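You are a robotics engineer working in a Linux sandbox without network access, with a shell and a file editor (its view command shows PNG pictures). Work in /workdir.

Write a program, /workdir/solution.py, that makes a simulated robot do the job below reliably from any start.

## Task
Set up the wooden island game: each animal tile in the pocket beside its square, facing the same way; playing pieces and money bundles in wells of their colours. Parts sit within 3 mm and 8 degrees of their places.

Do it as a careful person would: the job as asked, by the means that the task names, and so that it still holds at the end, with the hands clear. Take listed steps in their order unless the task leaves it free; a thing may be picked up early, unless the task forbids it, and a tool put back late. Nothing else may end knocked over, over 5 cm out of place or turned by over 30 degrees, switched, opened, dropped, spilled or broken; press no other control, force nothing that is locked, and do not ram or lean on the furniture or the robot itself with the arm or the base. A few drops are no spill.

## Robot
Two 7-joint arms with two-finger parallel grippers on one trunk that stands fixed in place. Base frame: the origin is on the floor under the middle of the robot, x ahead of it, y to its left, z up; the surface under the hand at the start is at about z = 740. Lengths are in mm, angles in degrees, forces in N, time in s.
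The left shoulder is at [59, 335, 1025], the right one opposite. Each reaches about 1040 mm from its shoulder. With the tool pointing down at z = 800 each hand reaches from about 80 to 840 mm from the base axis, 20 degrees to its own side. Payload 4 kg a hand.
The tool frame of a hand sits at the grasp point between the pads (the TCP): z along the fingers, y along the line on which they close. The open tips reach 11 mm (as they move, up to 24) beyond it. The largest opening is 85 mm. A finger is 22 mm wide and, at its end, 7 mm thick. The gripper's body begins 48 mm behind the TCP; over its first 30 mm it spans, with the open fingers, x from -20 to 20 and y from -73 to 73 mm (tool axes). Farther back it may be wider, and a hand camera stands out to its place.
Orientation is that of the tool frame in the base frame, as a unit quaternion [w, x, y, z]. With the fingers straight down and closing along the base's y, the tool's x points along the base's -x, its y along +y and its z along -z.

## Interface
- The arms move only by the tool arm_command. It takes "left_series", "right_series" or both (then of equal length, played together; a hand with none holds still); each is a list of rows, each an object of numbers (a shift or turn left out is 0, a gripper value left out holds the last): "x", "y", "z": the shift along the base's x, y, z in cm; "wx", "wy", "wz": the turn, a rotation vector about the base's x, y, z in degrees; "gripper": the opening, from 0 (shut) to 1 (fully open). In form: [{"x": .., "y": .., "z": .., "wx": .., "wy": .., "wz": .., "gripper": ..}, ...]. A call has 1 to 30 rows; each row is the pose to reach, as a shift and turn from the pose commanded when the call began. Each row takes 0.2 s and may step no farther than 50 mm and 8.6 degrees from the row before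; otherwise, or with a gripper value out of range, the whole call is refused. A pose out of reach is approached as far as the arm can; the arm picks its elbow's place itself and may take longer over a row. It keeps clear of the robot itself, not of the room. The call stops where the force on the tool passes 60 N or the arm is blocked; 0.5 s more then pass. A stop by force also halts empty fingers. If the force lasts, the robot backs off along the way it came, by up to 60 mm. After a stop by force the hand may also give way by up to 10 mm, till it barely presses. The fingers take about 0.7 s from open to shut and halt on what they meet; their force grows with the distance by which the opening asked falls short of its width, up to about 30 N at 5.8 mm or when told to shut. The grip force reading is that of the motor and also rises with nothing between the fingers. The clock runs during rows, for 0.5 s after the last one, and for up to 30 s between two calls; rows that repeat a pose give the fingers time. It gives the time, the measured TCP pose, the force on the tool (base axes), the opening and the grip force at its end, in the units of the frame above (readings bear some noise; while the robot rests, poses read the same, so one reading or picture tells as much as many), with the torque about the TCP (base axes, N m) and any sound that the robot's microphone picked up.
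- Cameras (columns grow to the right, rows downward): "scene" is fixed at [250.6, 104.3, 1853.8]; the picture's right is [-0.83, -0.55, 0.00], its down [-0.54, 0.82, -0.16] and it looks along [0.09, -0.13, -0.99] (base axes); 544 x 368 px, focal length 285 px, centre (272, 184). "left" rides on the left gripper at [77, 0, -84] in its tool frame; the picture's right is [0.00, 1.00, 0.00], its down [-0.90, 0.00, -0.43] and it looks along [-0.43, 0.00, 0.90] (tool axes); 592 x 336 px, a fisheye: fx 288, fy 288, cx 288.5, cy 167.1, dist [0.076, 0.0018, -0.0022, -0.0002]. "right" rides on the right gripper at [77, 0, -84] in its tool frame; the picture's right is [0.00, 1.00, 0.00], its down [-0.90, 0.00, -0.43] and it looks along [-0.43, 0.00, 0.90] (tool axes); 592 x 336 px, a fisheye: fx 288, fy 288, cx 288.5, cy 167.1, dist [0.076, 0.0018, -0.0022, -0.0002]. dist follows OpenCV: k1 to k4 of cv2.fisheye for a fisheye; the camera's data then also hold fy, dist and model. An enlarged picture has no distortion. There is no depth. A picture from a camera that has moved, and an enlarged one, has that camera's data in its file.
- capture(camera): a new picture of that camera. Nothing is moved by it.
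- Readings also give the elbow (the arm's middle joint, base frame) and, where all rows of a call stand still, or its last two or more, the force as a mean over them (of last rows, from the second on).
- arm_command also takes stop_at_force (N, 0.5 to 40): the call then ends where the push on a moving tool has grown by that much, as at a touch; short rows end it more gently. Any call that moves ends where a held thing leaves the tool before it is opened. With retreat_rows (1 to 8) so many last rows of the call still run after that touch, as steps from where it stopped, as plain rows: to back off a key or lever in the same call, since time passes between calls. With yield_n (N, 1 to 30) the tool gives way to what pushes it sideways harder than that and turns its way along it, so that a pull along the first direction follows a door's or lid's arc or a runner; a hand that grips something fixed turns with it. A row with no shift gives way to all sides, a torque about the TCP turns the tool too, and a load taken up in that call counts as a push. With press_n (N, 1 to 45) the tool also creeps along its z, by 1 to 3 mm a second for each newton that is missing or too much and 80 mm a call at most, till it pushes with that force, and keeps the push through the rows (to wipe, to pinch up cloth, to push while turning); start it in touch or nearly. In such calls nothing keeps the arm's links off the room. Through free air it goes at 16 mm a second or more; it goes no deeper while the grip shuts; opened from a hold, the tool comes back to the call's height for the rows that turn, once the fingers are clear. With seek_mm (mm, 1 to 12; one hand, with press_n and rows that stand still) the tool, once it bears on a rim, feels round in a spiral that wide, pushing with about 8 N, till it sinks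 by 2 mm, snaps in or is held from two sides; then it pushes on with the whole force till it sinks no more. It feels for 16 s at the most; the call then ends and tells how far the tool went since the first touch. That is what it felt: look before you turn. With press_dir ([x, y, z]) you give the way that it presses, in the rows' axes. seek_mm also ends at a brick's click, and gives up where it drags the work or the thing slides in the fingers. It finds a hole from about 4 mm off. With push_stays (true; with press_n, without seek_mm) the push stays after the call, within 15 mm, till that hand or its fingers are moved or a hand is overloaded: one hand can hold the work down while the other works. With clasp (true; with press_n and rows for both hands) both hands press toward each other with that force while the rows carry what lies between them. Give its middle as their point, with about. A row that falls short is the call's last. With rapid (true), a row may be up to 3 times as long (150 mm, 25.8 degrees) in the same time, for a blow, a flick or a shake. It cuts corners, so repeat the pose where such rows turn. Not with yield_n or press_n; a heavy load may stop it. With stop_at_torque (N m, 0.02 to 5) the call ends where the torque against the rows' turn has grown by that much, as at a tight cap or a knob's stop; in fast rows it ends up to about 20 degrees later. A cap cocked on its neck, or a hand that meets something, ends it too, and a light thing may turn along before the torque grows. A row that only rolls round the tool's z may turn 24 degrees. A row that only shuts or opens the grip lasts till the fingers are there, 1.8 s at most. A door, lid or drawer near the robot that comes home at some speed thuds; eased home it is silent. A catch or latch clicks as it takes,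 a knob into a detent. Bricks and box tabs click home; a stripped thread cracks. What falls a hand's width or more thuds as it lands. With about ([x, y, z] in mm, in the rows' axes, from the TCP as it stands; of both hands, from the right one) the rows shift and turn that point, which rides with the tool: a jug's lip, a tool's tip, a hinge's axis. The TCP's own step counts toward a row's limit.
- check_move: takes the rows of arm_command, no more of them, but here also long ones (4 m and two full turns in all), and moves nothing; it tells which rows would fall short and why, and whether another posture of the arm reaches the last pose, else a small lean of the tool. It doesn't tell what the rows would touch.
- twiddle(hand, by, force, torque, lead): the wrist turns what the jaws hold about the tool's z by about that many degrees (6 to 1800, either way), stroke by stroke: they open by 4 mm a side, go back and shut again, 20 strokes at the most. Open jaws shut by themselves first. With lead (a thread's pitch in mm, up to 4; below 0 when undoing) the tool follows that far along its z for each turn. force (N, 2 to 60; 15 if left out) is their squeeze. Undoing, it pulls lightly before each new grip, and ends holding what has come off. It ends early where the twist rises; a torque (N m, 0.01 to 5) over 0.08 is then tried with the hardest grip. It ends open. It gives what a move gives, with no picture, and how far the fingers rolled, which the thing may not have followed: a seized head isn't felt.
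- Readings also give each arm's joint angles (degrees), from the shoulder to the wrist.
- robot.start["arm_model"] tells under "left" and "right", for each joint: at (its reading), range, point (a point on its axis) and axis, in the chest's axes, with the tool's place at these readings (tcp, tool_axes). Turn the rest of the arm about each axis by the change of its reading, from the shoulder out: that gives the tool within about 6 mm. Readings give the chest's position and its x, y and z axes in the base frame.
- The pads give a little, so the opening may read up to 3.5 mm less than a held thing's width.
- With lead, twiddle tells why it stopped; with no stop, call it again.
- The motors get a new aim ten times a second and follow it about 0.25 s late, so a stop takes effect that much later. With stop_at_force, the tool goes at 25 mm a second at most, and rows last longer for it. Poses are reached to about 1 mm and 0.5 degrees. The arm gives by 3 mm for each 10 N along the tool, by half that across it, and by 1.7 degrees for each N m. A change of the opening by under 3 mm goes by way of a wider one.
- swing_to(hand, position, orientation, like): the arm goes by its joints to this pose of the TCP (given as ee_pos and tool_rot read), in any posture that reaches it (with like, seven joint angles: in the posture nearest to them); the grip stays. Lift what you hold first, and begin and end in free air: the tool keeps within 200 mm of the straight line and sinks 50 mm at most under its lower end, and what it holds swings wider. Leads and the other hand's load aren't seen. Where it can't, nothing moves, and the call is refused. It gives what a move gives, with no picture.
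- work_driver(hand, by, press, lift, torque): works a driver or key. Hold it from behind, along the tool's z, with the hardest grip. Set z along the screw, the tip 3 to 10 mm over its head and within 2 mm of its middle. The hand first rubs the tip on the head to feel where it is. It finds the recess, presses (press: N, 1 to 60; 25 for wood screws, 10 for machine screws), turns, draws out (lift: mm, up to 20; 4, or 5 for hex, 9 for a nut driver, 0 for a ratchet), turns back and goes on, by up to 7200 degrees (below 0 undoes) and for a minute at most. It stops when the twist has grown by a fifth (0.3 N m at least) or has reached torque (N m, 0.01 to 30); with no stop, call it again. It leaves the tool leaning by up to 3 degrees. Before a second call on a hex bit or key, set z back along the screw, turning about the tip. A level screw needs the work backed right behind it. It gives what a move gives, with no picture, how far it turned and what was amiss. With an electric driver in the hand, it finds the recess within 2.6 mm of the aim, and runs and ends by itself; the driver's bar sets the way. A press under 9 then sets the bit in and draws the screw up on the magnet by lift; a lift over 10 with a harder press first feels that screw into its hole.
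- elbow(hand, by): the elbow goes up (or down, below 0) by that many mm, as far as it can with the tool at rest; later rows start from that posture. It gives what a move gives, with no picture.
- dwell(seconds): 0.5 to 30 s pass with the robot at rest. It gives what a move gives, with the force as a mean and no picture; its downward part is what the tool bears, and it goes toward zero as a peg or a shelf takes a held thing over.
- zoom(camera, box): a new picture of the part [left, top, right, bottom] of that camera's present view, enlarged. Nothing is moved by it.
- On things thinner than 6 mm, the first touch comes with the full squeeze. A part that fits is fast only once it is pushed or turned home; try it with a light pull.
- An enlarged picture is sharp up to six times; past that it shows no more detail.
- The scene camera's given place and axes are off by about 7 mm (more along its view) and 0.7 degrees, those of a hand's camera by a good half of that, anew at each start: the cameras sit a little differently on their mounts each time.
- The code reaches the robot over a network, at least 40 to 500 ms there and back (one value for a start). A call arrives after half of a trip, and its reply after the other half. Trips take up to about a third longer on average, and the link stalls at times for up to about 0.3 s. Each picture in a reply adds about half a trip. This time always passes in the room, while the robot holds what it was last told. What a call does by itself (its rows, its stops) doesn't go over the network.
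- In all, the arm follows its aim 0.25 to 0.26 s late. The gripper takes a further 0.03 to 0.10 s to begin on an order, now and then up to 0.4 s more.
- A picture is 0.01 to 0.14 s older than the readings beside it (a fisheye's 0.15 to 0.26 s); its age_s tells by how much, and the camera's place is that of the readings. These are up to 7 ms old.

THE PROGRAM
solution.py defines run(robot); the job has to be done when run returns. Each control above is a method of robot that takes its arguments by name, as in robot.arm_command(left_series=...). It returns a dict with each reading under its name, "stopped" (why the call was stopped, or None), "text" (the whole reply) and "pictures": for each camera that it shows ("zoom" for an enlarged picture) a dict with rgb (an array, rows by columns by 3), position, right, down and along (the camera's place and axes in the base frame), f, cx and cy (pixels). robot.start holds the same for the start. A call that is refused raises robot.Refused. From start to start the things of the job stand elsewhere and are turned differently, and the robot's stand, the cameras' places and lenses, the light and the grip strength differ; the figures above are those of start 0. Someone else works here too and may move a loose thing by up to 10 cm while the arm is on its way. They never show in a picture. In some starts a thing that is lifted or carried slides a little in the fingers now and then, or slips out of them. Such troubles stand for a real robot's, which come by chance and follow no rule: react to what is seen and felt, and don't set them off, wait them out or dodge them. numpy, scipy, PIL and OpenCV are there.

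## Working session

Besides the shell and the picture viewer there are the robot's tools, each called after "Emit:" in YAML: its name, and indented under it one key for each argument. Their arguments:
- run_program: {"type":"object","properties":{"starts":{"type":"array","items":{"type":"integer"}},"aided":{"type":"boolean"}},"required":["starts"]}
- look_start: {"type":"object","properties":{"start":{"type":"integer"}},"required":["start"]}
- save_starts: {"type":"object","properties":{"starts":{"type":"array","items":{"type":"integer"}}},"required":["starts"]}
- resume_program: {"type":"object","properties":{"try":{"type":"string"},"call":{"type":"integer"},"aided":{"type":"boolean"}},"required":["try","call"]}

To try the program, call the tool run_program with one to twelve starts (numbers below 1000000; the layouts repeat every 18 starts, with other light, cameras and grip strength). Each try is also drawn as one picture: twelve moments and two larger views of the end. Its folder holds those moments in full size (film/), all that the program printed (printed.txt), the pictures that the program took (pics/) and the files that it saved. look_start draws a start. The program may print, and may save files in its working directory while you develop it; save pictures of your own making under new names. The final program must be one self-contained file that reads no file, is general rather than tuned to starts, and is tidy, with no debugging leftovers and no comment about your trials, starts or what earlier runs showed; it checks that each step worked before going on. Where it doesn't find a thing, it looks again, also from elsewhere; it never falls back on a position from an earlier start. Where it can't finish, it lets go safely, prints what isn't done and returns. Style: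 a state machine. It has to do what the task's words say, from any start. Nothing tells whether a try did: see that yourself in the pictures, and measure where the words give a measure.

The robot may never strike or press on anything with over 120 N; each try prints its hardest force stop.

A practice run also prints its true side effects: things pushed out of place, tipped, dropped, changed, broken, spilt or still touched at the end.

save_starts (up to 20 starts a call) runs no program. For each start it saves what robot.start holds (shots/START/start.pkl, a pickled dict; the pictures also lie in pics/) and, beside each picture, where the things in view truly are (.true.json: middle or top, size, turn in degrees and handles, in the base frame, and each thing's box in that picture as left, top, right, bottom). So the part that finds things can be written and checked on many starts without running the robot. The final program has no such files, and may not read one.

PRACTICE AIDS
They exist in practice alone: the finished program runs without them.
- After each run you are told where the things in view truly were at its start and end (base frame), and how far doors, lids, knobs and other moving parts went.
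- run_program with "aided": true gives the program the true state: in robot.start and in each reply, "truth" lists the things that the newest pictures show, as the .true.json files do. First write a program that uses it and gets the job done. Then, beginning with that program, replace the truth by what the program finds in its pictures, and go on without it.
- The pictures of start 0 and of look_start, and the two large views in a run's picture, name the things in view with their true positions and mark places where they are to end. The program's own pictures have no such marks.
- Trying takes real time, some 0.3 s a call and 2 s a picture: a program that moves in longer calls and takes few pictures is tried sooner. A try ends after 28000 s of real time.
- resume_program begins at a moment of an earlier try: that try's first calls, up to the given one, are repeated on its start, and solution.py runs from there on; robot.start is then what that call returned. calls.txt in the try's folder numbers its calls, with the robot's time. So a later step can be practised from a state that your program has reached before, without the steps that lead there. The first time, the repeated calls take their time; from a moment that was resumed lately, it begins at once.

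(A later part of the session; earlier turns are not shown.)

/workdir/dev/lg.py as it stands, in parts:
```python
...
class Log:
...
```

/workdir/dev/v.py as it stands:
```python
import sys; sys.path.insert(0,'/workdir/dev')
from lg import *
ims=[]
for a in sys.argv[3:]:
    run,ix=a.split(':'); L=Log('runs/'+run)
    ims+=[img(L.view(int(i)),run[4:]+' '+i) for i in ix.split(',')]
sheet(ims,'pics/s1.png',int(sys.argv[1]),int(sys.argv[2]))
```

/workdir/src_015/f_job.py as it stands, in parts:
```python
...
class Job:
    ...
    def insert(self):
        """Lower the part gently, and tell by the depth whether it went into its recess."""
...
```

```bash
cd /workdir; cat src/e_plan.py
```

```text
# ---------------------------------------------------------------------------------- the table

class Relief:
    """A height map of the table top, in cells of 1 mm."""
    ORIGIN, SHAPE = np.array([-200, -900]), (1400, 1800)

    def __init__(self, heights):
        self.heights = heights

    def cells(self, points):
        cells = np.int32(np.round(np.asarray(points)[..., :2] - self.ORIGIN))
        return np.clip(cells, 0, np.array(self.SHAPE) - 1)

    def add(self, points, top=None):
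        """Enter the outline of these points, as high as the highest of them or as top."""
        cells = self.cells(points)
        low, high = cells.min(0), cells.max(0) + 1
        mask = cv2.fillConvexPoly(np.zeros(high - low, np.uint8), cv2.convexHull((cells - low)[:, ::-1]), 1) > 0
        window = self.heights[low[0]:high[0], low[1]:high[1]]
        window[mask] = np.maximum(window[mask], points[:, 2].max()) if top is None else top

    def under(self, points):
        cells = self.cells(points)
        return self.heights[cells[..., 0], cells[..., 1]]

    def widened(self, by):
        return Relief(cv2.dilate(self.heights, cv2.getStructuringElement(cv2.MORPH_ELLIPSE, (2 * by + 1,) * 2)))

    def clearance(self, pose, points):
        points = apply(pose, points)
        return float((points[:, 2] - self.under(points)).min())


def slab(pose, size, margin=0.0):
    """The corners of a box that has this pose at the middle of its top."""
    half = np.array(size[:2]) / 2 + margin
    return apply(pose, box_corners((*-half, -size[2]), (*half, 0.0)))


class Table:
    """What is known about the board, the trays, the bins and the parts."""

    def __init__(self, board, views):
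        self.board, self.level = board, board[2, 3] - BOARD[2]
        self.faces, self.face_merits = read_squares(views, board), {}
        self.print = np.exp(mosaic(views, board, BOARD[:2], 1.0)[0]) - 6
        self.parts, self.trays, self.bins = {}, [], []
        self.ground = self.map_ground()
        self.add_containers(views)

    def add_containers(self, views):
        """Find the trays and the bins. Neither overlaps anything, and a bin has not the table's colour."""
        x, y = self.board[:2, 3]
        bare = np.median(tints_within(views, shift(x + BOARD[0], y, self.level), BOARD), 0)
        for found, size, outline, dark in ((self.trays, TRAY, np.subtract(TRAY, 8), True), (self.bins, BIN, BIN, False)):
            inside = box_surface(*slab(shift(), size, -25)[[0, -1]], 20.0)
            for score, pose in find_outlines(views, shift(x + 100, y, self.level + size[2]), (860, 1500), outline, dark):
                if (score > (0.6 if dark else 0.75) and self.ground.under(apply(pose, inside)).max() < self.level + 1
                        and (dark or np.mean(np.linalg.norm(tints_within(views, pose, size) - bare, axis=1) < 0.15) < 0.3)):
                    found.append(pose)
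                    self.ground = self.map_ground()

    def map_ground(self):
        ground = Relief(np.full(Relief.SHAPE, self.level, np.float32))
        ground.add(slab(self.board, BOARD))
        for name in names_of("tile") + names_of("bundle"):
            ground.add(apply(self.seat(name), corners_of(name, -1.0)), self.board[2, 3] - RECESS)
        for pose in self.trays:
            ground.add(slab(pose, TRAY))
        for pose in self.bins:
            ground.add(slab(pose, BIN, 3))
            ground.add(slab(raised(pose, HEAP), BIN, -25))
        return ground

    def seat(self, name):
        return self.board @ seat_on_board(name)

    def on_board(self, pose, margin=0.0):
        return bool((np.abs(apply(inverse(self.board), pose[:3, 3])[:2]) < np.array(BOARD[:2]) / 2 + margin).all())

    def sight_board(self, view, hidden=(), afar=False):
        """The board's fit in this view, or None. The board is noted there, with what lies on it."""
        view, guess = view.without(self.solids() + list(hidden)), self.board
        if afar:
            guess = spot_board([view], guess, (800, 800), range(-45, 46, 3))[1]
        fit = fit_board(view, guess)
        if fit:
            board = level_pose(*fit.pose[:2, 3], self.board[2, 3], bearing(fit.pose[:3, 0]))
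            self.parts.update({name: board @ inverse(self.board) @ pose
                               for name, pose in self.parts.items() if self.on_board(pose)})
            self.board = board
            self.ground = self.map_ground()
        return fit

    def floors(self, point, reach, others):
        """The levels that a part can rest on within reach of a point, the tops of other parts included."""
        points = np.c_[point[:2] + np.vstack([[0, 0], reach * ring(12)]), np.full(13, self.level)]
        levels = self.ground.under(points)
        for name, pose in others.items():
            over = (np.abs(apply(inverse(pose), points)[:, :2]) < size_of(name)[:2] / 2).all(1)
            levels[over] = pose[2, 3] + size_of(name)[2] / 2
        return sorted({float(level) for level in levels if level < self.level + BIN[2] - 5})

    def relief(self, but=None):
        """The height map with all known parts but one."""
        relief = Relief(self.ground.heights.copy())
        for name, pose in self.parts.items():
            if name != but and kind_of(name) == "piece":
                for solid in solids_of(name, pose):
                    relief.add(solid)
            elif name != but:
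                for cell in itertools.product((-1, 0, 1), repeat=2):
                    relief.add(apply(pose, corners_of(name) * [1 / 3, 1 / 3, 1] + size_of(name) / 3 * [*cell, 0]))
        return relief

    def solids(self):
        return [solid for name, pose in self.parts.items() for solid in solids_of(name, pose, 1.0)]

    def explained(self, view, name, others):
        """The mask of what may have this part's colour and is known to be something else."""
        plane = np.array([[0, 1, (1 - BOARD[0]) / 2], [1, 0, (1 - BOARD[1]) / 2], [0, 0, 0], [0, 0, 1]])
        camera = np.array([[view.f, 0, view.centre[0], 0], [0, view.f, view.centre[1], 0], [0, 0, 1, 0]])
        printed = cv2.dilate(has_paint(self.print, name, 0.2) * (saturation(self.print) + 0.1), np.ones((5, 5)))
        printed = cv2.warpPerspective(printed, camera @ inverse(view.pose) @ self.board @ plane, view.clear.shape[::-1])
        mask = np.uint8(saturation(view.rgb) < printed)
        for pose in self.bins:
            view.paint(mask, slab(pose, BIN, 2), 1)
        for other, pose in others.items():
            view.paint(mask, apply(pose, corners_of(other, 1.0)), 1)
        return mask > 0

    def evidence(self, view, name):
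        return colour_evidence(view, name, self.explained(view, name, {}))

    def find(self, view, wanted=None):
        """The fits of the parts that this view shows; the wanted one is looked for harder."""
        height = min(float(self.ground.under(view.aim_on(self.level))) / 2 + self.level / 2 + 17, self.level + 25)
        tiles = {name: face for name, face in self.faces.items() if kind_of(name) == "tile"}
        squares = [(self.board @ square_on_board(name))[:3, 3] for name in tiles]
        found = find_faces(view, tiles, height, squares)
        for name in names_of("bundle") + names_of("piece"):
            others = {other: pose for other, pose in self.parts.items() if self.on_board(pose)}
            others |= {other: fit.pose for other, fit in found.items()}
            others = {other: pose for other, pose in others.items() if other != name and kind_of(other) != "piece"}
            explained, floors = self.explained(view, name, others), functools.partial(self.floors, others=others)
            if kind_of(name) == "piece":
                fit = find_piece(view, name, explained, floors, height)
                if not fit and name == wanted:
                    alike = {other: pose for other, pose in others.items() if colour_of(other) == colour_of(name)}
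                    fit = find_piece(view, name, self.explained(view, name, alike), floors, height + 8)
            else:
                fit = find_bundle(view, name, explained, floors, height + 3)
                fit = fit and self.learn_face(view, name, fit)
            if fit:
                found[name] = fit
        for more in (4, 18) if wanted in self.faces else ():
            if wanted not in found:
                faces = tiles if wanted in tiles else {wanted: self.faces[wanted]}
                fit = find_faces(view, faces, height + more, squares).get(wanted)
                if fit and (wanted in tiles or has_ground(view, wanted, fit.pose)):
                    found[wanted] = fit
        return found

    def learn_face(self, view, name, fit):
        """Keep the clearest picture of a bundle's whole face; a poorer fit is checked against that."""
        if name in self.faces and fit.support < 0.95:
            fit = fit_face(view, name, self.faces[name], fit.pose)
        elif view.shows(apply(fit.pose, FACE_EDGES["bundle"].points)) > 0.999:
            merit = fit.support ** 4 * view.scale_at(fit.pose[:3, 3])
            if merit > self.face_merits.get(name, 0.0):
                self.faces[name], self.face_merits[name] = face_seen(view, name, fit.pose), merit
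        return fit

    def track(self, view, name, guess):
        """The fit of a part that is thought to be near a pose, or None."""
        if kind_of(name) == "piece":
            guesses = [guess @ shift(x, y) for x, y in np.vstack([[0, 0], 2 * ring(6)])]
            return fit_piece(view, guesses, self.evidence(view, name), (1, 1, 0.1, 0.1, 0.1, 0))
        starts = [guess, raised(guess, -6)] + [guess @ shift(x, y) for x, y in 4 * ring(6)]
        return next(filter(None, (fit_face(view, name, self.faces[name], start, close=True) for start in starts)), None)

    def track_held(self, view, name, guess):
        """The fit of the part in the fingers, or None."""
        if kind_of(name) == "piece":
            return fit_held_piece(view, guess)
        return (self.track(view, name, guess)
                or find_faces(view, {name: self.faces[name]}, guess[2, 3] + size_of(name)[2] / 2).get(name))

    def seated(self, view, name):
        """Whether this view shows the part down in its recess."""
        board = self.sight_board(view, solids_of(name, self.seat(name), 3.0))
        if not board:
            return False
        seat = board.pose @ seat_on_board(name)
        if kind_of(name) == "piece":
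            fit = fit_piece(view, [seat], self.evidence(view, name), (3, 3, 0.05, 0.05, 0.05, 0), self.board[2, 3] + 1)
        else:
            plain_edges = kind_of(name) == "tile"  # a bundle's outline blends with the frame of its well
            fit = name in self.faces and fit_face(view, name, self.faces[name], seat, True, plain_edges)
        if not fit:
            return False
        errors = apply(inverse(seat) @ fit.pose, corners_of(name)) - corners_of(name)
        return bool(np.linalg.norm(errors.mean(0)[:2]) < 1.8 and np.abs(errors).max() < 2.5)


# ---------------------------------------------------------------------------------- planning

@dataclass
class Grip:
    """The tool's pose in a part's frame, the part's width between the pads, and a cost."""
    tool: np.ndarray
    width: float
    cost: float


@dataclass
class Move:
    """One part's way from where it lies to a goal: its seat, or a spot to be gripped anew."""
    arm: Arm
    grip: Grip
    gap: float
    cost: float
    goal: np.ndarray = None
    final: bool = True


def grip_at(size, heading, pitch, corner, low, cost):
    """The grip on a box whose lowest fingertip corner is at corner along the heading, low over its base."""
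    width = size[0 if heading % 180 else 1]
    tool = (turn(z=heading) @ shift(corner, 0, low - size[2] / 2) @ hand_pose(0, pitch)
            @ shift(11 if pitch >= 0 else -11, 0, -tip_reach(width - 1)))
    return Grip(tool, width, cost)


def is_lying(name, pose):
    return kind_of(name) == "piece" and abs(pose[2, 2]) < 0.7


def grips_on(name, pose):
    """The ways to hold a part that has this pose, such that it can be set down upright."""
    size = size_of(name)
    if is_lying(name, pose):
        return [grip_at(size, bearing(-pose[2, :2]), pitch, corner, 1.5, cost)
                for pitch, corner, cost in ((65, -1.8, 0.0), (50, -3.5, 1.5))]
    piece, grips = kind_of(name) == "piece", []
    for heading, (pitch, corner, cost) in itertools.product(
            range(0, 360, 30 if piece else 90),
            ((0, -11, 0), (15, -7, 0.8), (-15, 7, 1.6), (30, -3, 2.2), (-30, 3, 4.0), (45, 0, 5.0))):
        room = 0.0 if piece else size[1 if heading % 180 else 0] / 2 - 11
        for slide, low in itertools.product({0.0, -room, room}, (4.3, 6.5) if piece else (4.5, 7.5)):
            grips.append(grip_at(size, heading, pitch, corner + slide, low, cost + abs(slide) / 9 + 2.5 * (low > 5)))
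    return grips


def grips_on_lying(pose):
    """The ways to hold a lying piece from above, across its foot or from end to end."""
    level = turn(z=bearing(pose[2, :2]) + 180) @ turn(y=-90)
    grips = [grip_at(SIZE["piece"][::-1], heading, pitch, corner - 10 * np.cos(np.radians(heading)), low,
                     cost + more)
             for heading in (0, 90, 180, 270) for low, more in ((2.5, 0.0), (5.5, 2.5), (10.2, 6.0))
             for pitch, corner, cost in ((0, -11, 0), (15, -7, 0.8), (-15, 7, 1.6), (30, -3, 2.2))]
    return [replace(grip, tool=level @ grip.tool) for grip in grips]


def approach_of(tool):
    """The most upward way along which the open fingers clear what lies between them."""
    return unit(UP - tool[2, 1] * tool[:3, 1])


class Planner:
    """Chooses the arm, the grip and, if need be, a spot on the way for one part."""

    def __init__(self, table, arms, name, doubts):
        self.table, self.arms, self.name, self.doubts = table, arms, name, doubts
        self.relief = table.relief(but=name)
        self.tight, self.roomy = self.relief.widened(1), self.relief.widened(5)

    def room_cost(self, tool, width, gap):
        """The cost of the hand's nearness to things at this pose and on the way in."""
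        points = hand_points(round(gap))
        way_in = [shift(*back * approach_of(tool)) @ tool for back in (0, 12, 30)]
        if (self.tight.clearance(tool, hand_points(round(width))) < 0.1
                or min(self.tight.clearance(pose, points) for pose in way_in) < 0.1):
            return np.inf
        return 1.5 * (self.roomy.clearance(tool, points) < 0.1)

    def picks(self, pose, limit=np.inf, grips=None):
        """The possible ways to take the part from a pose, the cheapest first."""
        moves = []
        for grip in grips or grips_on(self.name, pose):
            if grip.cost > limit:
                continue
            tool = pose @ grip.tool
            gaps = [min(grip.width + 2 * margin, FULL_GAP) for margin in (6.5, 3.5)]
            cost, gap = min((self.room_cost(tool, grip.width, gap) + 0.7 * rank, gap) for rank, gap in enumerate(gaps))
            for arm in self.arms if cost < np.inf else ():
                doubt = sum(weight for other, failed, weight in self.doubts
                            if other is arm and angle_between(failed[:3, 0], tool[:3, 0]) < 10)
                reach = flat_distance(arm.shoulder, tool[:3, 3]) / 500 + 0.8 * (not arm.hovers_over(tool))
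                moves.append(Move(arm, grip, gap, grip.cost + cost + doubt + reach + arm.posture(tool)[1]))
        return sorted((move for move in moves if move.cost < np.inf), key=lambda move: move.cost)

    def put(self, pick, pose, goal):
        """The pick completed to a move that ends at the goal, or None."""
        start, options = pose @ pick.grip.tool, []
        if self.relief.clearance(goal, box_surface(*corners_of(self.name, -1.0)[[0, -1]], 6.0)) < -RECESS - 1:
            return None
        for yaw in range(0, 360, 30) if kind_of(self.name) == "piece" and goal[2, 2] > 0.9 else (0,):
            end = goal @ turn(z=yaw) @ pick.grip.tool
            cost = self.room_cost(end, pick.grip.width, pick.grip.width + 2 * LET_GO)
            if cost < np.inf:
                cost += pick.arm.posture(end)[1] + abs(wrap(heading_of(end) - heading_of(start))) / 300
                options.append((cost, yaw, end))
        for cost, yaw, end in sorted(option for option in options if option[0] < np.inf):
            if pick.arm.spin(raised(start, 40), raised(end, 40)) is not None:
                return replace(pick, cost=pick.cost + cost, goal=goal @ turn(z=yaw))
        return None

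    def direct(self, pose, limit=np.inf):
        """The cheapest move from a pose into the seat, or None."""
        best = None
        for pick in () if is_lying(self.name, pose) else self.picks(pose, limit):
            if pick.cost > (best.cost if best else limit):
                break
            move = self.put(pick, pose, self.table.seat(self.name))
            if move and move.cost < (best.cost if best else limit):
                best = move
        return best

    def spots(self):
        """Free, level places between the board, trays and bins; the middle ones first."""
        table = self.table
        rim = [slab(table.board, BOARD)] + [slab(pose, TRAY) for pose in table.trays] + [slab(pose, BIN) for pose in table.bins]
        outline = cv2.convexHull(np.float32(np.vstack(rim)[:, :2]))
        around = np.vstack([radius * ring(24) for radius in np.arange(4, size_of(self.name)[0] / 2 + 26, 7)])
        spots = []
        for spot in itertools.product(range(260, 800, 25), range(-500, 501, 25)):
            heights = self.relief.under(spot + around)
            if np.ptp(heights) < 1 and heights[0] < table.level + TRAY[2] + 1 and cv2.pointPolygonTest(outline, spot, True) > 30:
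                spots.append(shift(*spot, heights[0] + size_of(self.name)[2] / 2))
        spots.sort(key=lambda spot: flat_distance(spot[:3, 3], (420, 0)))
        return [spot for index, spot in enumerate(spots)
                if all(flat_distance(spot[:3, 3], other[:3, 3]) > 30 for other in spots[:index])][:40]

    def relay(self, pose, limit):
        """The cheapest move to a spot from which the part can go into its seat, or None."""
        picks, options = self.picks(pose), []
        yaws = (0,) if kind_of(self.name) == "piece" else range(0, 360, 90)
        for spot, yaw in itertools.product(self.spots(), yaws):
            goal = spot @ turn(z=yaw)
            first = next(filter(None, (self.put(pick, pose, goal) for pick in picks[:8] if pick.cost < limit)), None)
            second = first and self.direct(goal, min(limit - first.cost, 7.0))
            if second:
                limit = first.cost + second.cost
                options.append(replace(first, cost=limit, final=False))
                if len(options) > 2 or limit < picks[0].cost + 2.5:
                    break
        return options[-1] if options else None

    def shunt(self, pose):
        """The move that takes a lying piece, as it lies, to a spot where it can be stood up; or None."""
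        picks = self.picks(pose, grips=grips_on_lying(pose))[:6]
        for spot, yaw in itertools.product(self.spots()[:12], (0, 45, -45, 90, -90, 135, -135, 180)):
            goal = (raised(spot, FOOT[0] - size_of(self.name)[2] / 2) @ turn(z=bearing(pose[:3, 2]) + yaw)
                    @ turn(y=90) @ turn(z=-bearing(-pose[2, :2])))
            first = next(filter(None, (self.put(pick, pose, goal) for pick in picks)), None)
            second = first and next(filter(None, (self.put(pick, goal, spot) for pick in self.picks(goal))), None)
            if second and second.cost < 5:
                return replace(first, final=False)
        return None

    def aside(self, move, pose):
        """The move that takes a held part from this pose to the nearest free spot, or None."""
        spots = sorted(self.spots(), key=lambda spot: flat_distance(spot[:3, 3], pose[:3, 3]))
        yaw = 0.0 if kind_of(self.name) == "piece" else bearing(pose[:3, 0])
        found = next(filter(None, (self.put(move, pose, spot @ turn(z=yaw)) for spot in spots)), None)
        return found and replace(found, final=False)

    def plan(self):
        pose = self.table.parts[self.name]
        move = self.direct(pose)
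        if move and move.cost < 7:
            return move
        move = self.relay(pose, move.cost - 3 if move else np.inf) or move
        return move or (self.shunt(pose) if is_lying(self.name, pose) else None)


def next_probe(misses):
    """How far a recess most likely lies from where it is seen, after misses at these offsets."""
    grid = 0.25 * (np.indices((25, 25)).reshape(2, -1).T - 12)
    near = lambda spot: np.linalg.norm(grid - spot, axis=1) < 0.7
    belief = np.exp(-np.linalg.norm(grid, axis=1) / 0.6)
    for miss in misses:
        belief[near(miss)] *= 0.2
    return max(grid, key=lambda spot: belief[near(spot)].sum())
```

```bash
cd /workdir; cat src/c_find.py
```

```text
# ---------------------------------------------------------------------------------- finding things

def find_outlines(views, middle, area, size, dark_inside):
    """Level rectangles of this size at the height of middle, with how plainly each shows."""
    scale = 0.5
    log, seen = mosaic(views, middle, area, scale)
    rows, columns = np.int32(np.round(np.array(size[:2]) * scale / 2))
    centre = (np.array(log.shape[1::-1]) - 1) / 2
    found = []
    for yaw in range(-30, 31, 2):
        warp = cv2.getRotationMatrix2D(centre, -yaw, 1)
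        turned, known = (cv2.warpAffine(image, warp, log.shape[1::-1]) for image in (log, np.float32(seen)))
        known = cv2.erode(known, np.ones((5, 5)))
        sides = []
        for (axis, half, window), way in itertools.product(((0, rows, (2 * columns - 16, 1)),
                                                            (1, columns, (1, 2 * rows - 16))), (-1, 1)):
            change = np.roll(turned, -way, axis) - np.roll(turned, way, axis)
            strength = change.mean(2) if dark_inside else np.linalg.norm(change, axis=2)
            strength = cv2.dilate(np.clip(strength / 0.3, 0, 1), np.ones((2, 2))) * known
            sides.append(np.roll(cv2.blur(strength, window), -way * half, axis))
        scores = cv2.GaussianBlur(np.prod(np.array(sides) + 0.1, 0) ** 0.25 - 0.1, (0, 0), 0.8)
        for _ in range(3):
            _, score, _, peak = cv2.minMaxLoc(scores)
            y, x = (peak - centre - 0.5) / scale
            found.append((score, middle @ turn(z=yaw) @ shift(x, y)))
            cv2.circle(scores, peak, int(2 * columns), 0.0, -1)
    kept = []
    for score, pose in sorted(found, key=lambda item: -item[0]):
        if all(flat_distance(pose[:3, 3], other[:3, 3]) > size[1] for _, other in kept):
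            kept.append((score, pose))
    return kept


def tints_within(views, middle, size):
    """The colours, without their brightness, that the views show within a level rectangle."""
    log, seen = mosaic(views, middle, size[:2], 0.1)
    return (log - log.mean(2, keepdims=True))[seen]


def whitened(log):
    """A coarse picture, taken relative to the brightest that lies near each pixel."""
    return log - cv2.GaussianBlur(cv2.dilate(log.mean(2), np.ones((7, 7))), (0, 0), 2)[..., None]


def face_spots(view, faces, height):
    """Names and level poses at this height where the view looks like one of the faces, the likeliest first."""
    scale = 0.4
    corners = view.on_plane(box_corners((0, 0), view.clear.shape[::-1]), height)
    middle = shift(*view.aim_on(height))
    side = 16 * int(1 + scale * min(380.0, np.linalg.norm(corners - middle[:3, 3], axis=1).max()) / 8)
    size, centre = np.full(2, side / scale), np.full(2, (side - 1) / 2)
    area = cv2.GaussianBlur(whitened(view.patch(middle, size, (side, side))), (0, 0), 0.5)
    seen = cv2.erode(view.patch(middle, size, (side, side), view.clear), np.ones((7, 7))) > 0.99
    small = [cv2.resize(face, None, fx=scale, fy=scale, interpolation=cv2.INTER_AREA) for face in faces.values()]
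    small = np.array([cv2.GaussianBlur(whitened(face), (0, 0), 0.8) for face in small])
    window = small.shape[2:0:-1]
    small = unit((small - small.mean((1, 2), keepdims=True)).reshape(len(small), -1)).reshape(small.shape)
    spectra = np.conj(fft.rfft2(small.transpose(3, 0, 1, 2), (side, side)))
    best, winners = np.zeros((side, side), np.float32), np.zeros((side, side, 2), int)
    for yaw in range(0, 360, 12):
        warp = cv2.getRotationMatrix2D(centre, -yaw, 1)
        turned = cv2.warpAffine(area, warp, (side, side))
        mean, square = (cv2.blur(image, window, anchor=(0, 0)) for image in (turned, turned ** 2))
        scores = fft.irfft2(np.sum(spectra * fft.rfft2(turned.transpose(2, 0, 1))[:, None], 0))
        scores /= np.sqrt(((square - mean ** 2).sum(2) + 0.004) * np.prod(window))
        warp[:, 2] -= (np.array(window) - 1) / 2
        scores, index = (cv2.warpAffine(np.float32(image), warp, (side, side), flags=cv2.WARP_INVERSE_MAP)
                         for image in (scores.max(0), scores.argmax(0)))
        better = seen & (scores > best)
        best[better], winners[better, 0], winners[better, 1] = scores[better], index[better], yaw
    peaks = np.argwhere((best >= cv2.dilate(best, np.ones((11, 11)))) & (best > 0.66))
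    return [(list(faces)[winners[row, column, 0]],
             middle @ level_pose(*([row, column] - centre) / scale, 0.0, winners[row, column, 1]))
            for row, column in sorted(peaks, key=lambda peak: -best[tuple(peak)])]


def face_seen(view, name, pose):
    """The picture on the face of a tile or bundle that has this pose."""
    return view.patch(pose @ shift(z=size_of(name)[2] / 2), FACE[kind_of(name)], FACE[kind_of(name)])


def emblem(face, blur=0.8):
    """A face without its shading and at an even contrast, as a unit vector for comparing."""
    face = cv2.GaussianBlur(face, (0, 0), blur) - cv2.GaussianBlur(face, (0, 0), 2 * blur)
    power = cv2.GaussianBlur((face ** 2).sum(2), (0, 0), 3 * blur)
    return unit((face / np.sqrt(power + 0.3 * power.mean() + 1e-9)[..., None]).ravel())


def tint(face):
    """A face's colours without their brightness, as a unit vector for comparing."""
    face = cv2.GaussianBlur(face - face.mean(2, keepdims=True), (0, 0), 1.5)
    return unit((face - face.mean((0, 1))).ravel())


def match_face(view, name, face, pose, leeway, blurs):
    """The pose near by at which the view looks most like the face."""
    crop, gone, stiffness = view.around(pose, 70.0), np.zeros(6), 0.002 / np.array(leeway) ** 2
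    grid = np.indices(face.shape[:2]).reshape(2, -1).T - (np.array(face.shape[:2]) - 1) / 2
    points = np.c_[grid, np.full(len(grid), size_of(name)[2] / 2)]
    motions = np.concatenate([np.broadcast_to(np.eye(3), (len(grid), 3, 3)),
                              np.radians(np.cross(np.eye(3), points[:, None]))], 1)
    for blur in blurs:
        goal = emblem(face, blur)
        for _ in range(8):
            now, sight = emblem(face_seen(crop, name, pose), blur), points - apply(inverse(pose), view.eye)
            flow = motions[..., :2] - motions[..., 2:] * (sight[:, :2] / sight[:, 2:])[:, None]
            rise = np.stack(np.gradient((now + goal).reshape(face.shape) / 2, axis=(0, 1)), -1).reshape(-1, 3, 2)
            slopes = (rise @ flow.transpose(0, 2, 1)).reshape(-1, 6)
            step = np.linalg.solve(slopes.T @ slopes + np.diag(stiffness), slopes.T @ (goal - now) - stiffness * gone)
            pose, gone = pose @ twist(step), gone + step
            if np.abs(step).max() < 0.05 * blur:
                break
    return pose


def fit_face(view, name, face, guess, close=False, by_edges=True):
    """The tile or bundle with this face near a rough or a close guess, or None; its support is its likeness."""
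    leeway, blurs = ((5, 5, 5, 8, 8, 8), (1.3, 0.8)) if close else ((9, 9, 9, 15, 15, 15), (2.2, 1.3, 0.8))
    pose = match_face(view, name, face, guess, leeway, blurs)
    likeness = float(emblem(face_seen(view, name, pose)) @ emblem(face))
    if not by_edges:
        return Fit(pose, likeness) if likeness > 0.7 else None
    fit = likeness > 0.62 and fit_edges(view, pose, FACE_EDGES[kind_of(name)], (4, 4, 4, 4, 4, 4), (1.2, 0.8, 0.5))
    return replace(fit, support=likeness) if fit and fit.support > 0.6 and fit.seen > 0.5 else None


def find_faces(view, faces, height, decoys=()):
    """The face-up parts of one kind, by name, with their faces near this height; decoys are points to skip."""
    found, tried = {}, []
    for name, spot in face_spots(view, faces, height):
        if name in found and found[name].support > 0.85 or tried.count(name) > 2 or len(tried) > 16:
            continue
        if all(flat_distance(view.on_plane(view.project(decoy), height), spot[:3, 3]) > 12 for decoy in decoys):
            tried.append(name)
            fit = fit_face(view, name, faces[name], spot @ shift(z=-size_of(name)[2] / 2))
            if fit:
                seen = face_seen(view, name, fit.pose)
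                fit.support, name = max((float(emblem(seen) @ emblem(face) + tint(seen) @ tint(face)) / 2, name)
                                        for name, face in faces.items())
                if fit.support > found.get(name, Fit(None, 0.7)).support:
                    found[name] = fit
    return found


def blobs(mask, scale, thin, areas):
    """Masks of the patches that are wider than thin (mm) and within the areas (square mm)."""
    disc = cv2.getStructuringElement(cv2.MORPH_ELLIPSE, (int(thin * scale) | 1,) * 2)
    count, labels, stats, _ = cv2.connectedComponentsWithStats(cv2.morphologyEx(np.uint8(mask), cv2.MORPH_OPEN, disc))
    order = sorted(range(1, count), key=lambda index: -stats[index, 4])
    return [labels == index for index in order if areas[0] < stats[index, 4] / scale ** 2 < areas[1]][:4]


def has_ground(view, name, pose):
    """Whether a bundle at this pose shows the ground colour of the one with this name."""
    ground = rectangle((54, 26), step=4).moved(shift(-6, 0, SIZE["bundle"][2] / 2)).points
    colour = cv2.dilate(np.float32(has_paint(view.rgb, name, 0.25)), np.ones((3, 3)))
    return view.sample(colour, view.project(apply(pose, ground))).mean() > 0.6


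def find_bundle(view, name, explained, floors, height):
    """The face-up bundle of this name, by colour and outline, or None.

    Explained masks what is known to be something else, and floors gives the levels near a point.
    """
    scale = view.scale_at(view.aim_on(height))
    disc = cv2.getStructuringElement(cv2.MORPH_ELLIPSE, (int(5 * scale) | 1,) * 2)
    chroma = np.ptp(view.rgb, axis=2) * (view.painted(name) & ~explained)
    strongest = cv2.dilate(cv2.blur(chroma, disc.shape), np.ones((int(40 * scale),) * 2))
    mask = cv2.morphologyEx(np.uint8(chroma > 0.45 * strongest), cv2.MORPH_CLOSE, disc)
    cv2.drawContours(mask, cv2.findContours(mask, cv2.RETR_EXTERNAL, cv2.CHAIN_APPROX_SIMPLE)[0], -1, 1, -1)
    colour = cv2.dilate(np.float32(has_paint(view.rgb, name, 0.25)), np.ones((3, 3)))
    edges, half, fits = FACE_EDGES["bundle"], SIZE["bundle"][2] / 2, []
    for blob, way in itertools.product(blobs(mask, scale, 10, (600, 6000)), (0, 180)):
        points = view.on_plane(np.argwhere(blob)[:, ::-1], height)
        yaw = bearing(np.linalg.eigh(np.cov(points[:, :2].T))[1][:, 1])
        guess = level_pose(*points.mean(0), yaw + way) @ shift(8, 0, -half)
        pose = search_pose(view, [guess], edges, (6, 3.5, 6, 7, 5, 7), colour)
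        fit = fit_edges(view, pose, edges, (9, 9, 20, 12, 12, 12), (1.2, 0.8, 0.5))
        flats = [level_pose(*view.on_plane(view.project(apply(fit.pose, (0, 0, half))), floor + 2 * half),
                            bearing(fit.pose[:3, 0])) @ shift(z=-half) for floor in floors(fit.pose[:3, 3], 22)]
        level = max((fit_edges(view, flat, edges, (2, 2, 0.03, 0.02, 0.02, 2), (1.2, 0.8, 0.5)) for flat in flats
                     if np.abs(untwist(inverse(flat) @ fit.pose)).max() < 4), key=lambda fit: fit.support, default=fit)
        fit = level if level.support > fit.support - 0.1 else fit
        if fit.support > 0.72 and fit.seen > 0.6 and has_ground(view, name, fit.pose):
            fits.append(fit)
    return max(fits, key=lambda fit: fit.support, default=None)


def piece_match(view, pose, evidence):
    """The sum of the evidence (1 its colour, -1 not, 0 unknown) within a piece's silhouette, and of its weight.

    The glossy body of a standing piece mirrors what is around it, so it counts less against the piece.
    """
    solids = piece_solids(pose, view.eye)
    pixels = view.project(np.vstack(solids))
    low = np.int32(np.clip(pixels.min(0) - 1, 0, evidence.shape[::-1]))
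    high = np.int32(np.clip(pixels.max(0) + 2, 0, evidence.shape[::-1]))
    if (high - low).min() < 3:
        return -1.0, 1.0
    weight = np.zeros((high - low)[::-1], np.float32)
    for solid, value in zip(solids, (0.3 if pose[2, 2] > 0.7 else 1.0, 1.0)):
        cv2.fillConvexPoly(weight, cv2.convexHull(np.int32((view.project(solid) - low) * 16)), value, shift=4)
    window = evidence[low[1]:high[1], low[0]:high[0]]
    window = window * np.where(window > 0, weight > 0, weight)
    return float(window.sum()), max(float(np.abs(window).sum()), 1.0)


def colour_evidence(view, name, explained):
    """1 where a view has a piece's colour, -1 where not, and less in its blurred rim and its dark, glossy sides."""
    painted, value = view.painted(name), view.rgb.max(2)
    around = int(50 * view.scale_at(view.aim_on(TABLE_GUESS)))
    doubtful = (has_paint(view.rgb, name, 0.3) | (cv2.dilate(np.uint8(painted), np.ones((3, 3))) > 0)
                | (value < 0.55 * cv2.blur(value, (around, around))))
    return np.float32(np.where(painted, 1.0 - 0.8 * explained, view.clear * (0.8 * doubtful - 1)))


def fit_piece(view, guesses, evidence, leeway, floor=0.0):
    """The piece near the best of the guesses, or None; its support also counts its colour."""
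    guesses = sorted(guesses, key=lambda pose: -piece_match(view, pose, evidence)[0])
    model, fits = functools.partial(piece_edges, floor=floor), []
    for guess in guesses[:4]:
        fit = fit_edges(view, guess, model, leeway, (2.5, 1.5, 0.8, 0.5))
        agreement = np.divide(*piece_match(view, fit.pose, evidence))
        if fit.support > 0.45 and fit.seen > 0.2 and agreement > 0.45:
            fits.append(replace(fit, support=(fit.support + agreement) / 2))
        if fit.support > 0.8 or agreement < 0.2:
            break
    return max(fits, key=lambda fit: fit.support, default=None)


def fit_held_piece(view, pose):
    """The piece that was gripped at this pose, and may have slid down since; or None.

    Only its head and the rim of its foot show well between the fingers.
    """
    def ends(view, pose):
        edges = piece_edges(view, pose)
        return edges[(edges.points[:, 2] > NECK[1]) | (edges.points[:, 2] < FOOT[1] - 10)]

    view = copy.copy(view)
    view.clear = np.ones_like(view.clear)
    fit = fit_edges(view, pose, ends, (0.2, 0.2, 0.03, 0.03, 0.03, 0), (1.4, 0.8), 0.6)
    if fit.support < 0.8:
        slid = [fit_edges(view, raised(pose, -slide), ends, (0.05, 0.05, 0.5, 0.03, 0.03, 0), (1.4, 0.8), 0.6)
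                for slide in np.arange(2.5, 11.0, 1.5)]
        fit = max([fit] + slid, key=lambda fit: fit.support)
    return fit if fit.support > 0.65 else None


def slanted(pose, floor, floors):
    """The poses of a lying piece whose head rests on another level than its foot."""
    steps = set(np.subtract(floors(apply(pose, (0, 0, HEAD[1])), 2), floor)) - {0.0}
    return [pose @ shift(z=-14) @ turn(y=-bearing((HEAD[1] + 14, step))) @ shift(z=14) for step in steps]


def find_piece(view, name, explained, floors, height):
    """The piece of this name, standing or lying, or None."""
    scale = view.scale_at(view.aim_on(height))
    disc = cv2.getStructuringElement(cv2.MORPH_ELLIPSE, (int(3 * scale) | 1,) * 2)
    mask = cv2.morphologyEx(np.uint8(view.painted(name) & ~explained), cv2.MORPH_CLOSE, disc)
    evidence, best, best_score = colour_evidence(view, name, explained), None, 0.55
    for blob in blobs(mask, scale, 5, (90, 1300)):
        pixel = np.argwhere(blob).mean(0)[::-1]
        for floor in floors(view.on_plane(pixel, height), 20):
            standing = [shift(*view.on_plane(pixel, floor + rise)[:2] + aside, floor + 20.5)
                        for rise in (12, 20, 28, 34) for aside in np.vstack([[0, 0], 3 * ring(6), 6 * ring(10)])]
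            lying = [level_pose(*view.on_plane(pixel, floor + 8.5), yaw) @ turn(y=90) @ shift(z=along)
                     for yaw in range(0, 360, 10) for along in (-12, -5, 2, 9)]
            leeway = (0.5, 9, 9, 15, 2, 0)
            fits = [fit_piece(view, lying, evidence, leeway)]
            fits += [fit_piece(view, [pose], evidence, leeway) for pose in fits[0] and slanted(fits[0].pose, floor, floors) or ()]
            for fit in filter(None, fits + [fit_piece(view, standing, evidence, (9, 9, 0.05, 0.05, 0.05, 0))]):
                below = floors(apply(fit.pose, (0, 0, FOOT[1])), 5)
                cover = min(1.0, piece_match(view, fit.pose, np.float32(blob))[0] / blob.sum())
                score = (floor in below) * fit.support * cover ** 2 * (1.0 if below[-1:] == [floor] else 0.85)
                if score > best_score:
                    best, best_score = fit, score
    return best
```

```bash
cd /workdir; python3 dev/v.py 3 520 015_start304:43,44,45,46,47,48; python3 - <<'E'
import sys; sys.path.insert(0,'/workdir/dev')
from lg import *
L=Log('runs/015_start304')
for i in (43,44,46,60,100):
    t=L.recs[i]['truth']
    for x in (t if isinstance(t,list) else t.items()):
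        if 'moth' in str(x): print(i,x)
E
```

```text
43 ('pink moth tile', {'name': 'pink moth tile', 'centre': [451.0, 583.0, 746.0], 'size': [40.0, 54.0, 13.0], 'yaw': 173.0, 'tilt': 0, 'foot_top_z': [740.0, 753.0]})
44 ('pink moth tile', {'name': 'pink moth tile', 'centre': [400.0, 552.0, 746.0], 'size': [40.0, 54.0, 13.0], 'yaw': -74.0, 'tilt': 180, 'foot_top_z': [740.0, 753.0]})
46 ('pink moth tile', {'name': 'pink moth tile', 'centre': [400.0, 552.0, 746.0], 'size': [40.0, 54.0, 13.0], 'yaw': -74.0, 'tilt': 180, 'foot_top_z': [740.0, 753.0]})
60 ('pink moth tile', {'name': 'pink moth tile', 'centre': [400.0, 552.0, 746.0], 'size': [40.0, 54.0, 13.0], 'yaw': -74.0, 'tilt': 180, 'foot_top_z': [740.0, 753.0]})
100 ('pink moth tile', {'name': 'pink moth tile', 'centre': [400.0, 552.0, 746.0], 'size': [40.0, 54.0, 13.0], 'yaw': -74.0, 'tilt': 180, 'foot_top_z': [740.0, 753.0]})
```

View /workdir/pics/s1.png

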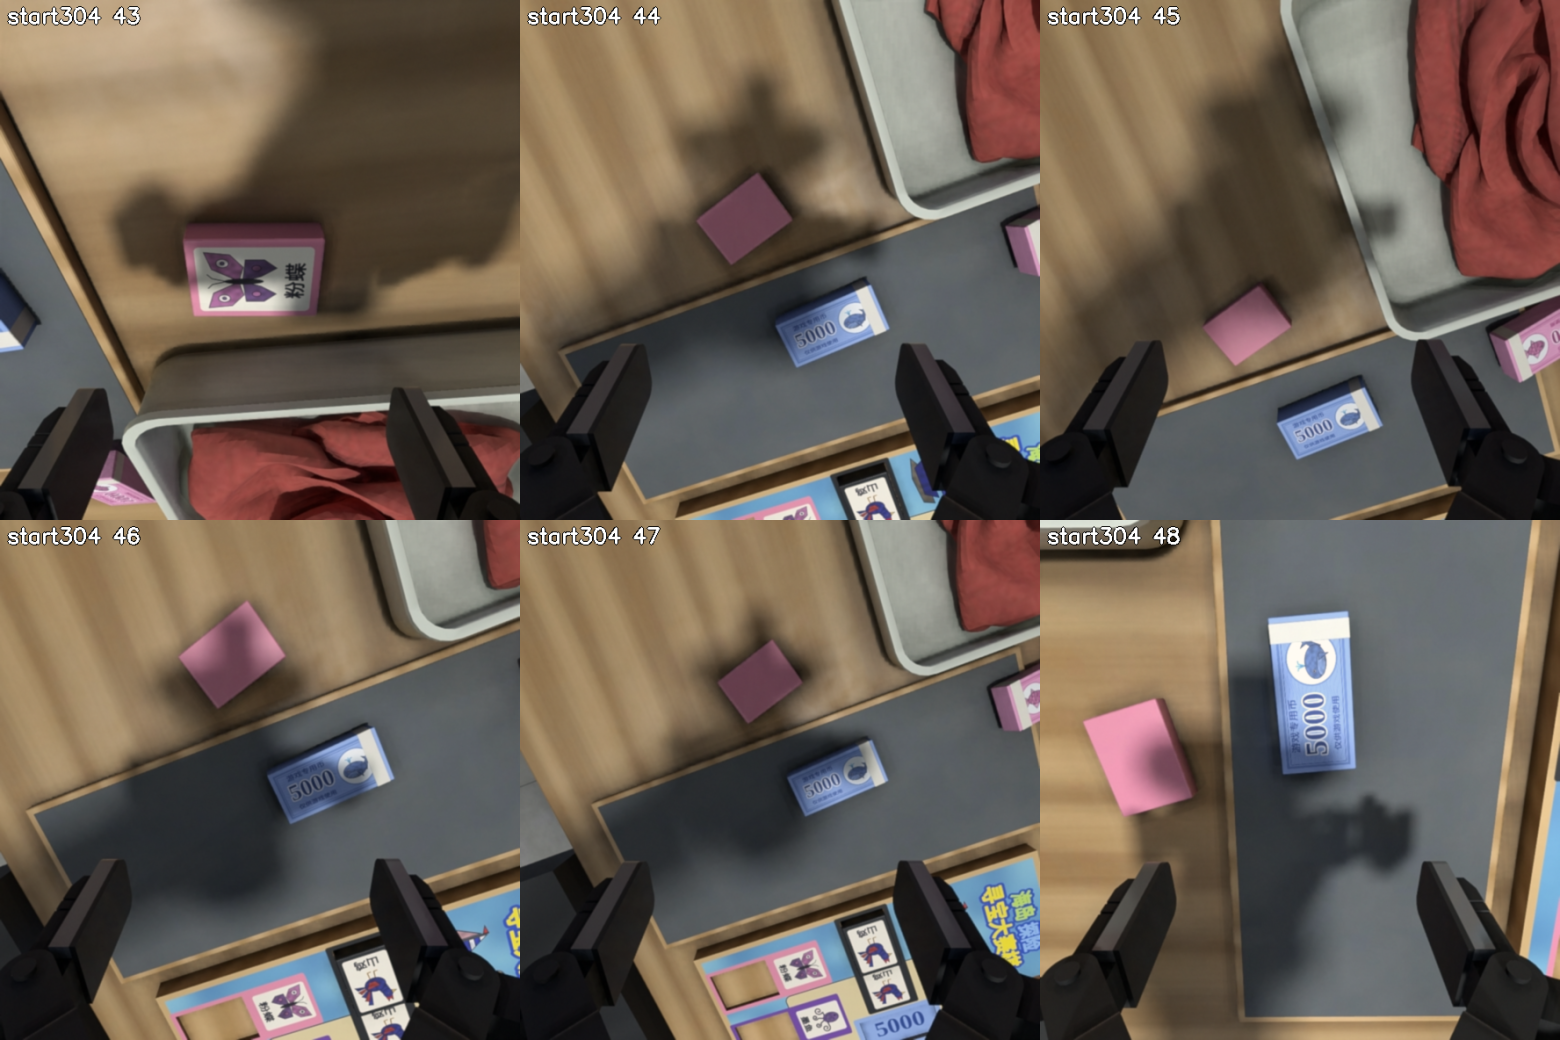

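```bash
cd /workdir; ./mk.sh; wc -l solution.py; grep -n -i -E "truth|shim|open\(|pickle|debug|trial|start [0-9]" solution.py | head; python3 -c "import solution"; cat src/a_model.py
```

```text
1956 solution.py
"""Set up the wooden island game.

The hand cameras are calibrated on the board's print. Then every tile, playing piece and money
bundle is looked at, gripped, measured in the fingers, set into its place and looked at again.
The job runs as a state machine (class Job). Lengths are in mm and angles in degrees; a pose
is a 4 x 4 matrix in the base frame.
"""
import copy
import functools
import itertools
from dataclasses import dataclass, replace

import cv2
import numpy as np
from scipy import fft
from scipy.optimize import least_squares
from scipy.spatial.transform import Rotation

# ---------------------------------------------------------------------------------- geometry

UP = np.array([0.0, 0.0, 1.0])


def shift(x=0.0, y=0.0, z=0.0):
    pose = np.eye(4)
    pose[:3, 3] = x, y, z
    return pose


def turn(x=0.0, y=0.0, z=0.0):
    """The turn by a rotation vector in degrees."""
    pose = np.eye(4)
    pose[:3, :3] = cv2.Rodrigues(np.radians([float(x), float(y), float(z)]))[0]
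    return pose


def twist(six):
    return shift(*six[:3]) @ turn(*six[3:])


def untwist(pose):
    return np.r_[pose[:3, 3], Rotation.from_matrix(pose[:3, :3]).as_rotvec(degrees=True)]


def inverse(pose):
    result = np.eye(4)
    result[:3, :3] = pose[:3, :3].T
    result[:3, 3] = -pose[:3, :3].T @ pose[:3, 3]
    return result


def apply(pose, points):
    return np.asarray(points, float) @ pose[:3, :3].T + pose[:3, 3]


def unit(vectors):
    return vectors / (np.linalg.norm(vectors, axis=-1, keepdims=True) + 1e-12)


def wrap(angle):
    return (angle + 180.0) % 360.0 - 180.0


def bearing(vector):
    return float(np.degrees(np.arctan2(vector[1], vector[0])))


def angle_between(a, b):
    return float(np.degrees(np.arccos(np.clip(unit(a) @ unit(b), -1.0, 1.0))))


def flat_distance(a, b):
    return float(np.hypot(a[0] - b[0], a[1] - b[1]))


def level_pose(x, y, z, yaw=0.0):
    return shift(x, y, z) @ turn(z=yaw)


def raised(pose, by):
    return shift(z=by) @ pose


def box_corners(low, high):
    return np.array(list(itertools.product(*zip(low, high))), float)


def ring(count):
    angles = (np.arange(count) + 0.5) * 2 * np.pi / count
    return np.c_[np.cos(angles), np.sin(angles)]


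# ---------------------------------------------------------------------------------- the game
# The board's frame lies in the middle of its top face, x across it and y along it. A part's frame
# lies in its middle; z points out of its printed face (or to a piece's head), and x to the top of
# a tile's picture or to a bundle's band.

TABLE_GUESS = 740.0
BOARD = (320.0, 440.0, 16.0)
TRAY = (364.0, 150.0, 9.0)
BIN = (302.0, 226.0, 48.0)
HEAP = 40.0  # how far what is in a bin may stand over its rim
RECESS = 4.0
SIZE = {"tile": (54.0, 40.0, 13.0), "piece": (18.0, 18.0, 41.0), "bundle": (72.0, 36.0, 16.0)}
TILE_LABEL, SQUARE_LABEL, POCKET_TO_SQUARE = (46.7, 33.0), (41.3, 34.8), 54.7
FRAME, POCKET_TO_FRAME, MONEY_FRAME, RING = (110.0, 49.3), 24.0, (83.0, 47.3), 17.1
PANEL, PANEL_AT = (104.6, 98.4), (-100.0, -163.1)  # the white field around the pieces' wells
BAND, MEDALLION = (24.7, 33.3), (16.9, 11.3)
FACE = {"tile": (44, 31), "bundle": (68, 33)}  # the part of a printed face that is compared
FOOT, NECK, HEAD = (9.0, -9.2), (4.3, 6.5), (7.1, 13.3)  # a piece's radii, with their heights
WOOD, SEA, SAND, WHITE = (200, 160, 110), (130, 170, 195), (225, 200, 155), (250, 240, 220)

# name: place on the board (x, y, facing) and the colour that is printed around it
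PLACES = {
    "orange carp tile": (-125, -70, 0, (237, 131, 72)),
    "green turtle tile": (-125, -8, 0, (95, 158, 96)),
    "blue whale tile": (-125, 54, 0, (90, 115, 182)),
    "purple squid tile": (-125, 116, 0, (134, 98, 162)),
    "pink moth tile": (-125, 178, 0, (232, 150, 165)),
    "grey heron tile": (0, -185, 90, (150, 145, 142)),
    "black hen tile": (0, 185, -90, (75, 72, 72)),
    "yellow fish tile": (125, -178, 180, (231, 189, 59)),
    "teal starfish tile": (125, -116, 180, (76, 140, 138)),
    "red beetle tile": (125, -54, 180, (205, 83, 78)),
    "beige crab tile": (125, 8, 180, (208, 180, 144)),
    "brown snail tile": (125, 70, 180, (133, 96, 75)),
    "blue playing piece": (-129, -185, 0, (80, 110, 190)),
    "green playing piece": (-129, -141, 0, (100, 164, 101)),
    "yellow playing piece": (-85, -185, 0, (250, 212, 77)),
    "red playing piece": (-85, -141, 0, (208, 91, 84)),
    "green money bundle": (0, -81, 0, (152, 193, 154)),
    "pink money bundle": (0, -27, 0, (234, 167, 191)),
    "purple money bundle": (0, 27, 0, (173, 147, 205)),
    "blue money bundle": (0, 81, 0, (160, 176, 220)),
}

# name: hue and its tolerance, least and greatest saturation (under white light)
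PAINT = {
    "blue playing piece": (222, 20, 0.38, 1.0),
    "green playing piece": (112, 50, 0.33, 1.0),
    "yellow playing piece": (49, 11, 0.64, 1.0),
    "red playing piece": (1, 15, 0.56, 1.0),
    "green money bundle": (145, 36, 0.12, 0.6),
    "pink money bundle": (312, 36, 0.13, 0.7),
    "purple money bundle": (257, 17, 0.16, 0.7),
    "blue money bundle": (222, 14, 0.18, 0.7),
}


def kind_of(name):
    return name.split()[-1]


def colour_of(name):
    return name.split()[0]


def names_of(kind):
    return [name for name in PLACES if kind_of(name) == kind]


def size_of(name):
    return np.array(SIZE[kind_of(name)])


def corners_of(name, margin=0.0):
    half = size_of(name) / 2 + margin
    return box_corners(-half, half)


def solids_of(name, pose, margin=0.0):
    """Sets of points whose hulls together hold a part."""
    if kind_of(name) != "piece":
        return [apply(pose, corners_of(name, margin))]
    disc = lambda radius, z: np.c_[(radius + margin) * ring(16), np.full(16, z)]
    head = [disc(HEAD[0] * np.cos(angle), HEAD[1] + (HEAD[0] + margin) * np.sin(angle))
            for angle in np.radians([-60, -30, 0, 30, 60, 90])]
    body = [disc(FOOT[0], -SIZE["piece"][2] / 2), disc(*FOOT), disc(*NECK)]
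    return [apply(pose, np.vstack(body)), apply(pose, np.vstack(head))]


def place_on_board(name):
    """The middle of a part's recess, level with the board's top."""
    x, y, facing, _ = PLACES[name]
    return level_pose(x, y, 0.0, facing)


def seat_on_board(name):
    """The pose of a part that sits in its recess."""
    return place_on_board(name) @ shift(z=size_of(name)[2] / 2 - RECESS)


def square_on_board(name):
    return place_on_board(name) @ shift(x=POCKET_TO_SQUARE)


# The gripper, in the tool frame: its fingertips' reach and the boxes that hold it.

def tip_reach(gap):
    return float(np.interp(gap, [0, 18, 30, 40, 50, 60, 72, 85],
                           [24.0, 24.1, 23.5, 22.6, 21.0, 18.8, 15.4, 10.8]))


def finger_boxes(gap):
    tip, inner = tip_reach(gap), gap / 2
    finger = [((-11, inner, tip - 38), (11, inner + 7.5, tip)),
              ((-8, inner, tip - 38), (8, inner + 10, tip - 4)),
              ((-9, inner, tip - 38), (9, inner + 13, tip - 11)),
              ((-14, inner, tip - 50), (14, inner + 22, tip - 34)),
              ((-20, inner - 3, -70), (20, inner + 32, tip - 42)),
              ((-14, 0, -92), (14, min(75, inner + 43), tip - 62))]
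    other = [((low[0], -high[1], low[2]), (high[0], -low[1], high[2])) for low, high in finger]
    return finger + other + [((-20, -30, -80), (20, 30, -48))]


WRIST_BOXES = [((-39, -43, -145), (39, 43, -78)), ((-48, -50, -360), (70, 50, -143)),
               ((62, -17, -118), (102, 17, -76))]


def box_surface(low, high, step):
    axes = [np.linspace(a, b, int((b - a) / step) + 2) for a, b in zip(low, high)]
    points = np.array(list(itertools.product(*axes)))
    return points[(np.isclose(points, low) | np.isclose(points, high)).any(1)]


@functools.lru_cache(maxsize=None)
def hand_points(gap):
    return np.vstack([box_surface(*box, 8.0) for box in finger_boxes(gap)]
                     + [box_surface(*box, 22.0) for box in WRIST_BOXES])
```

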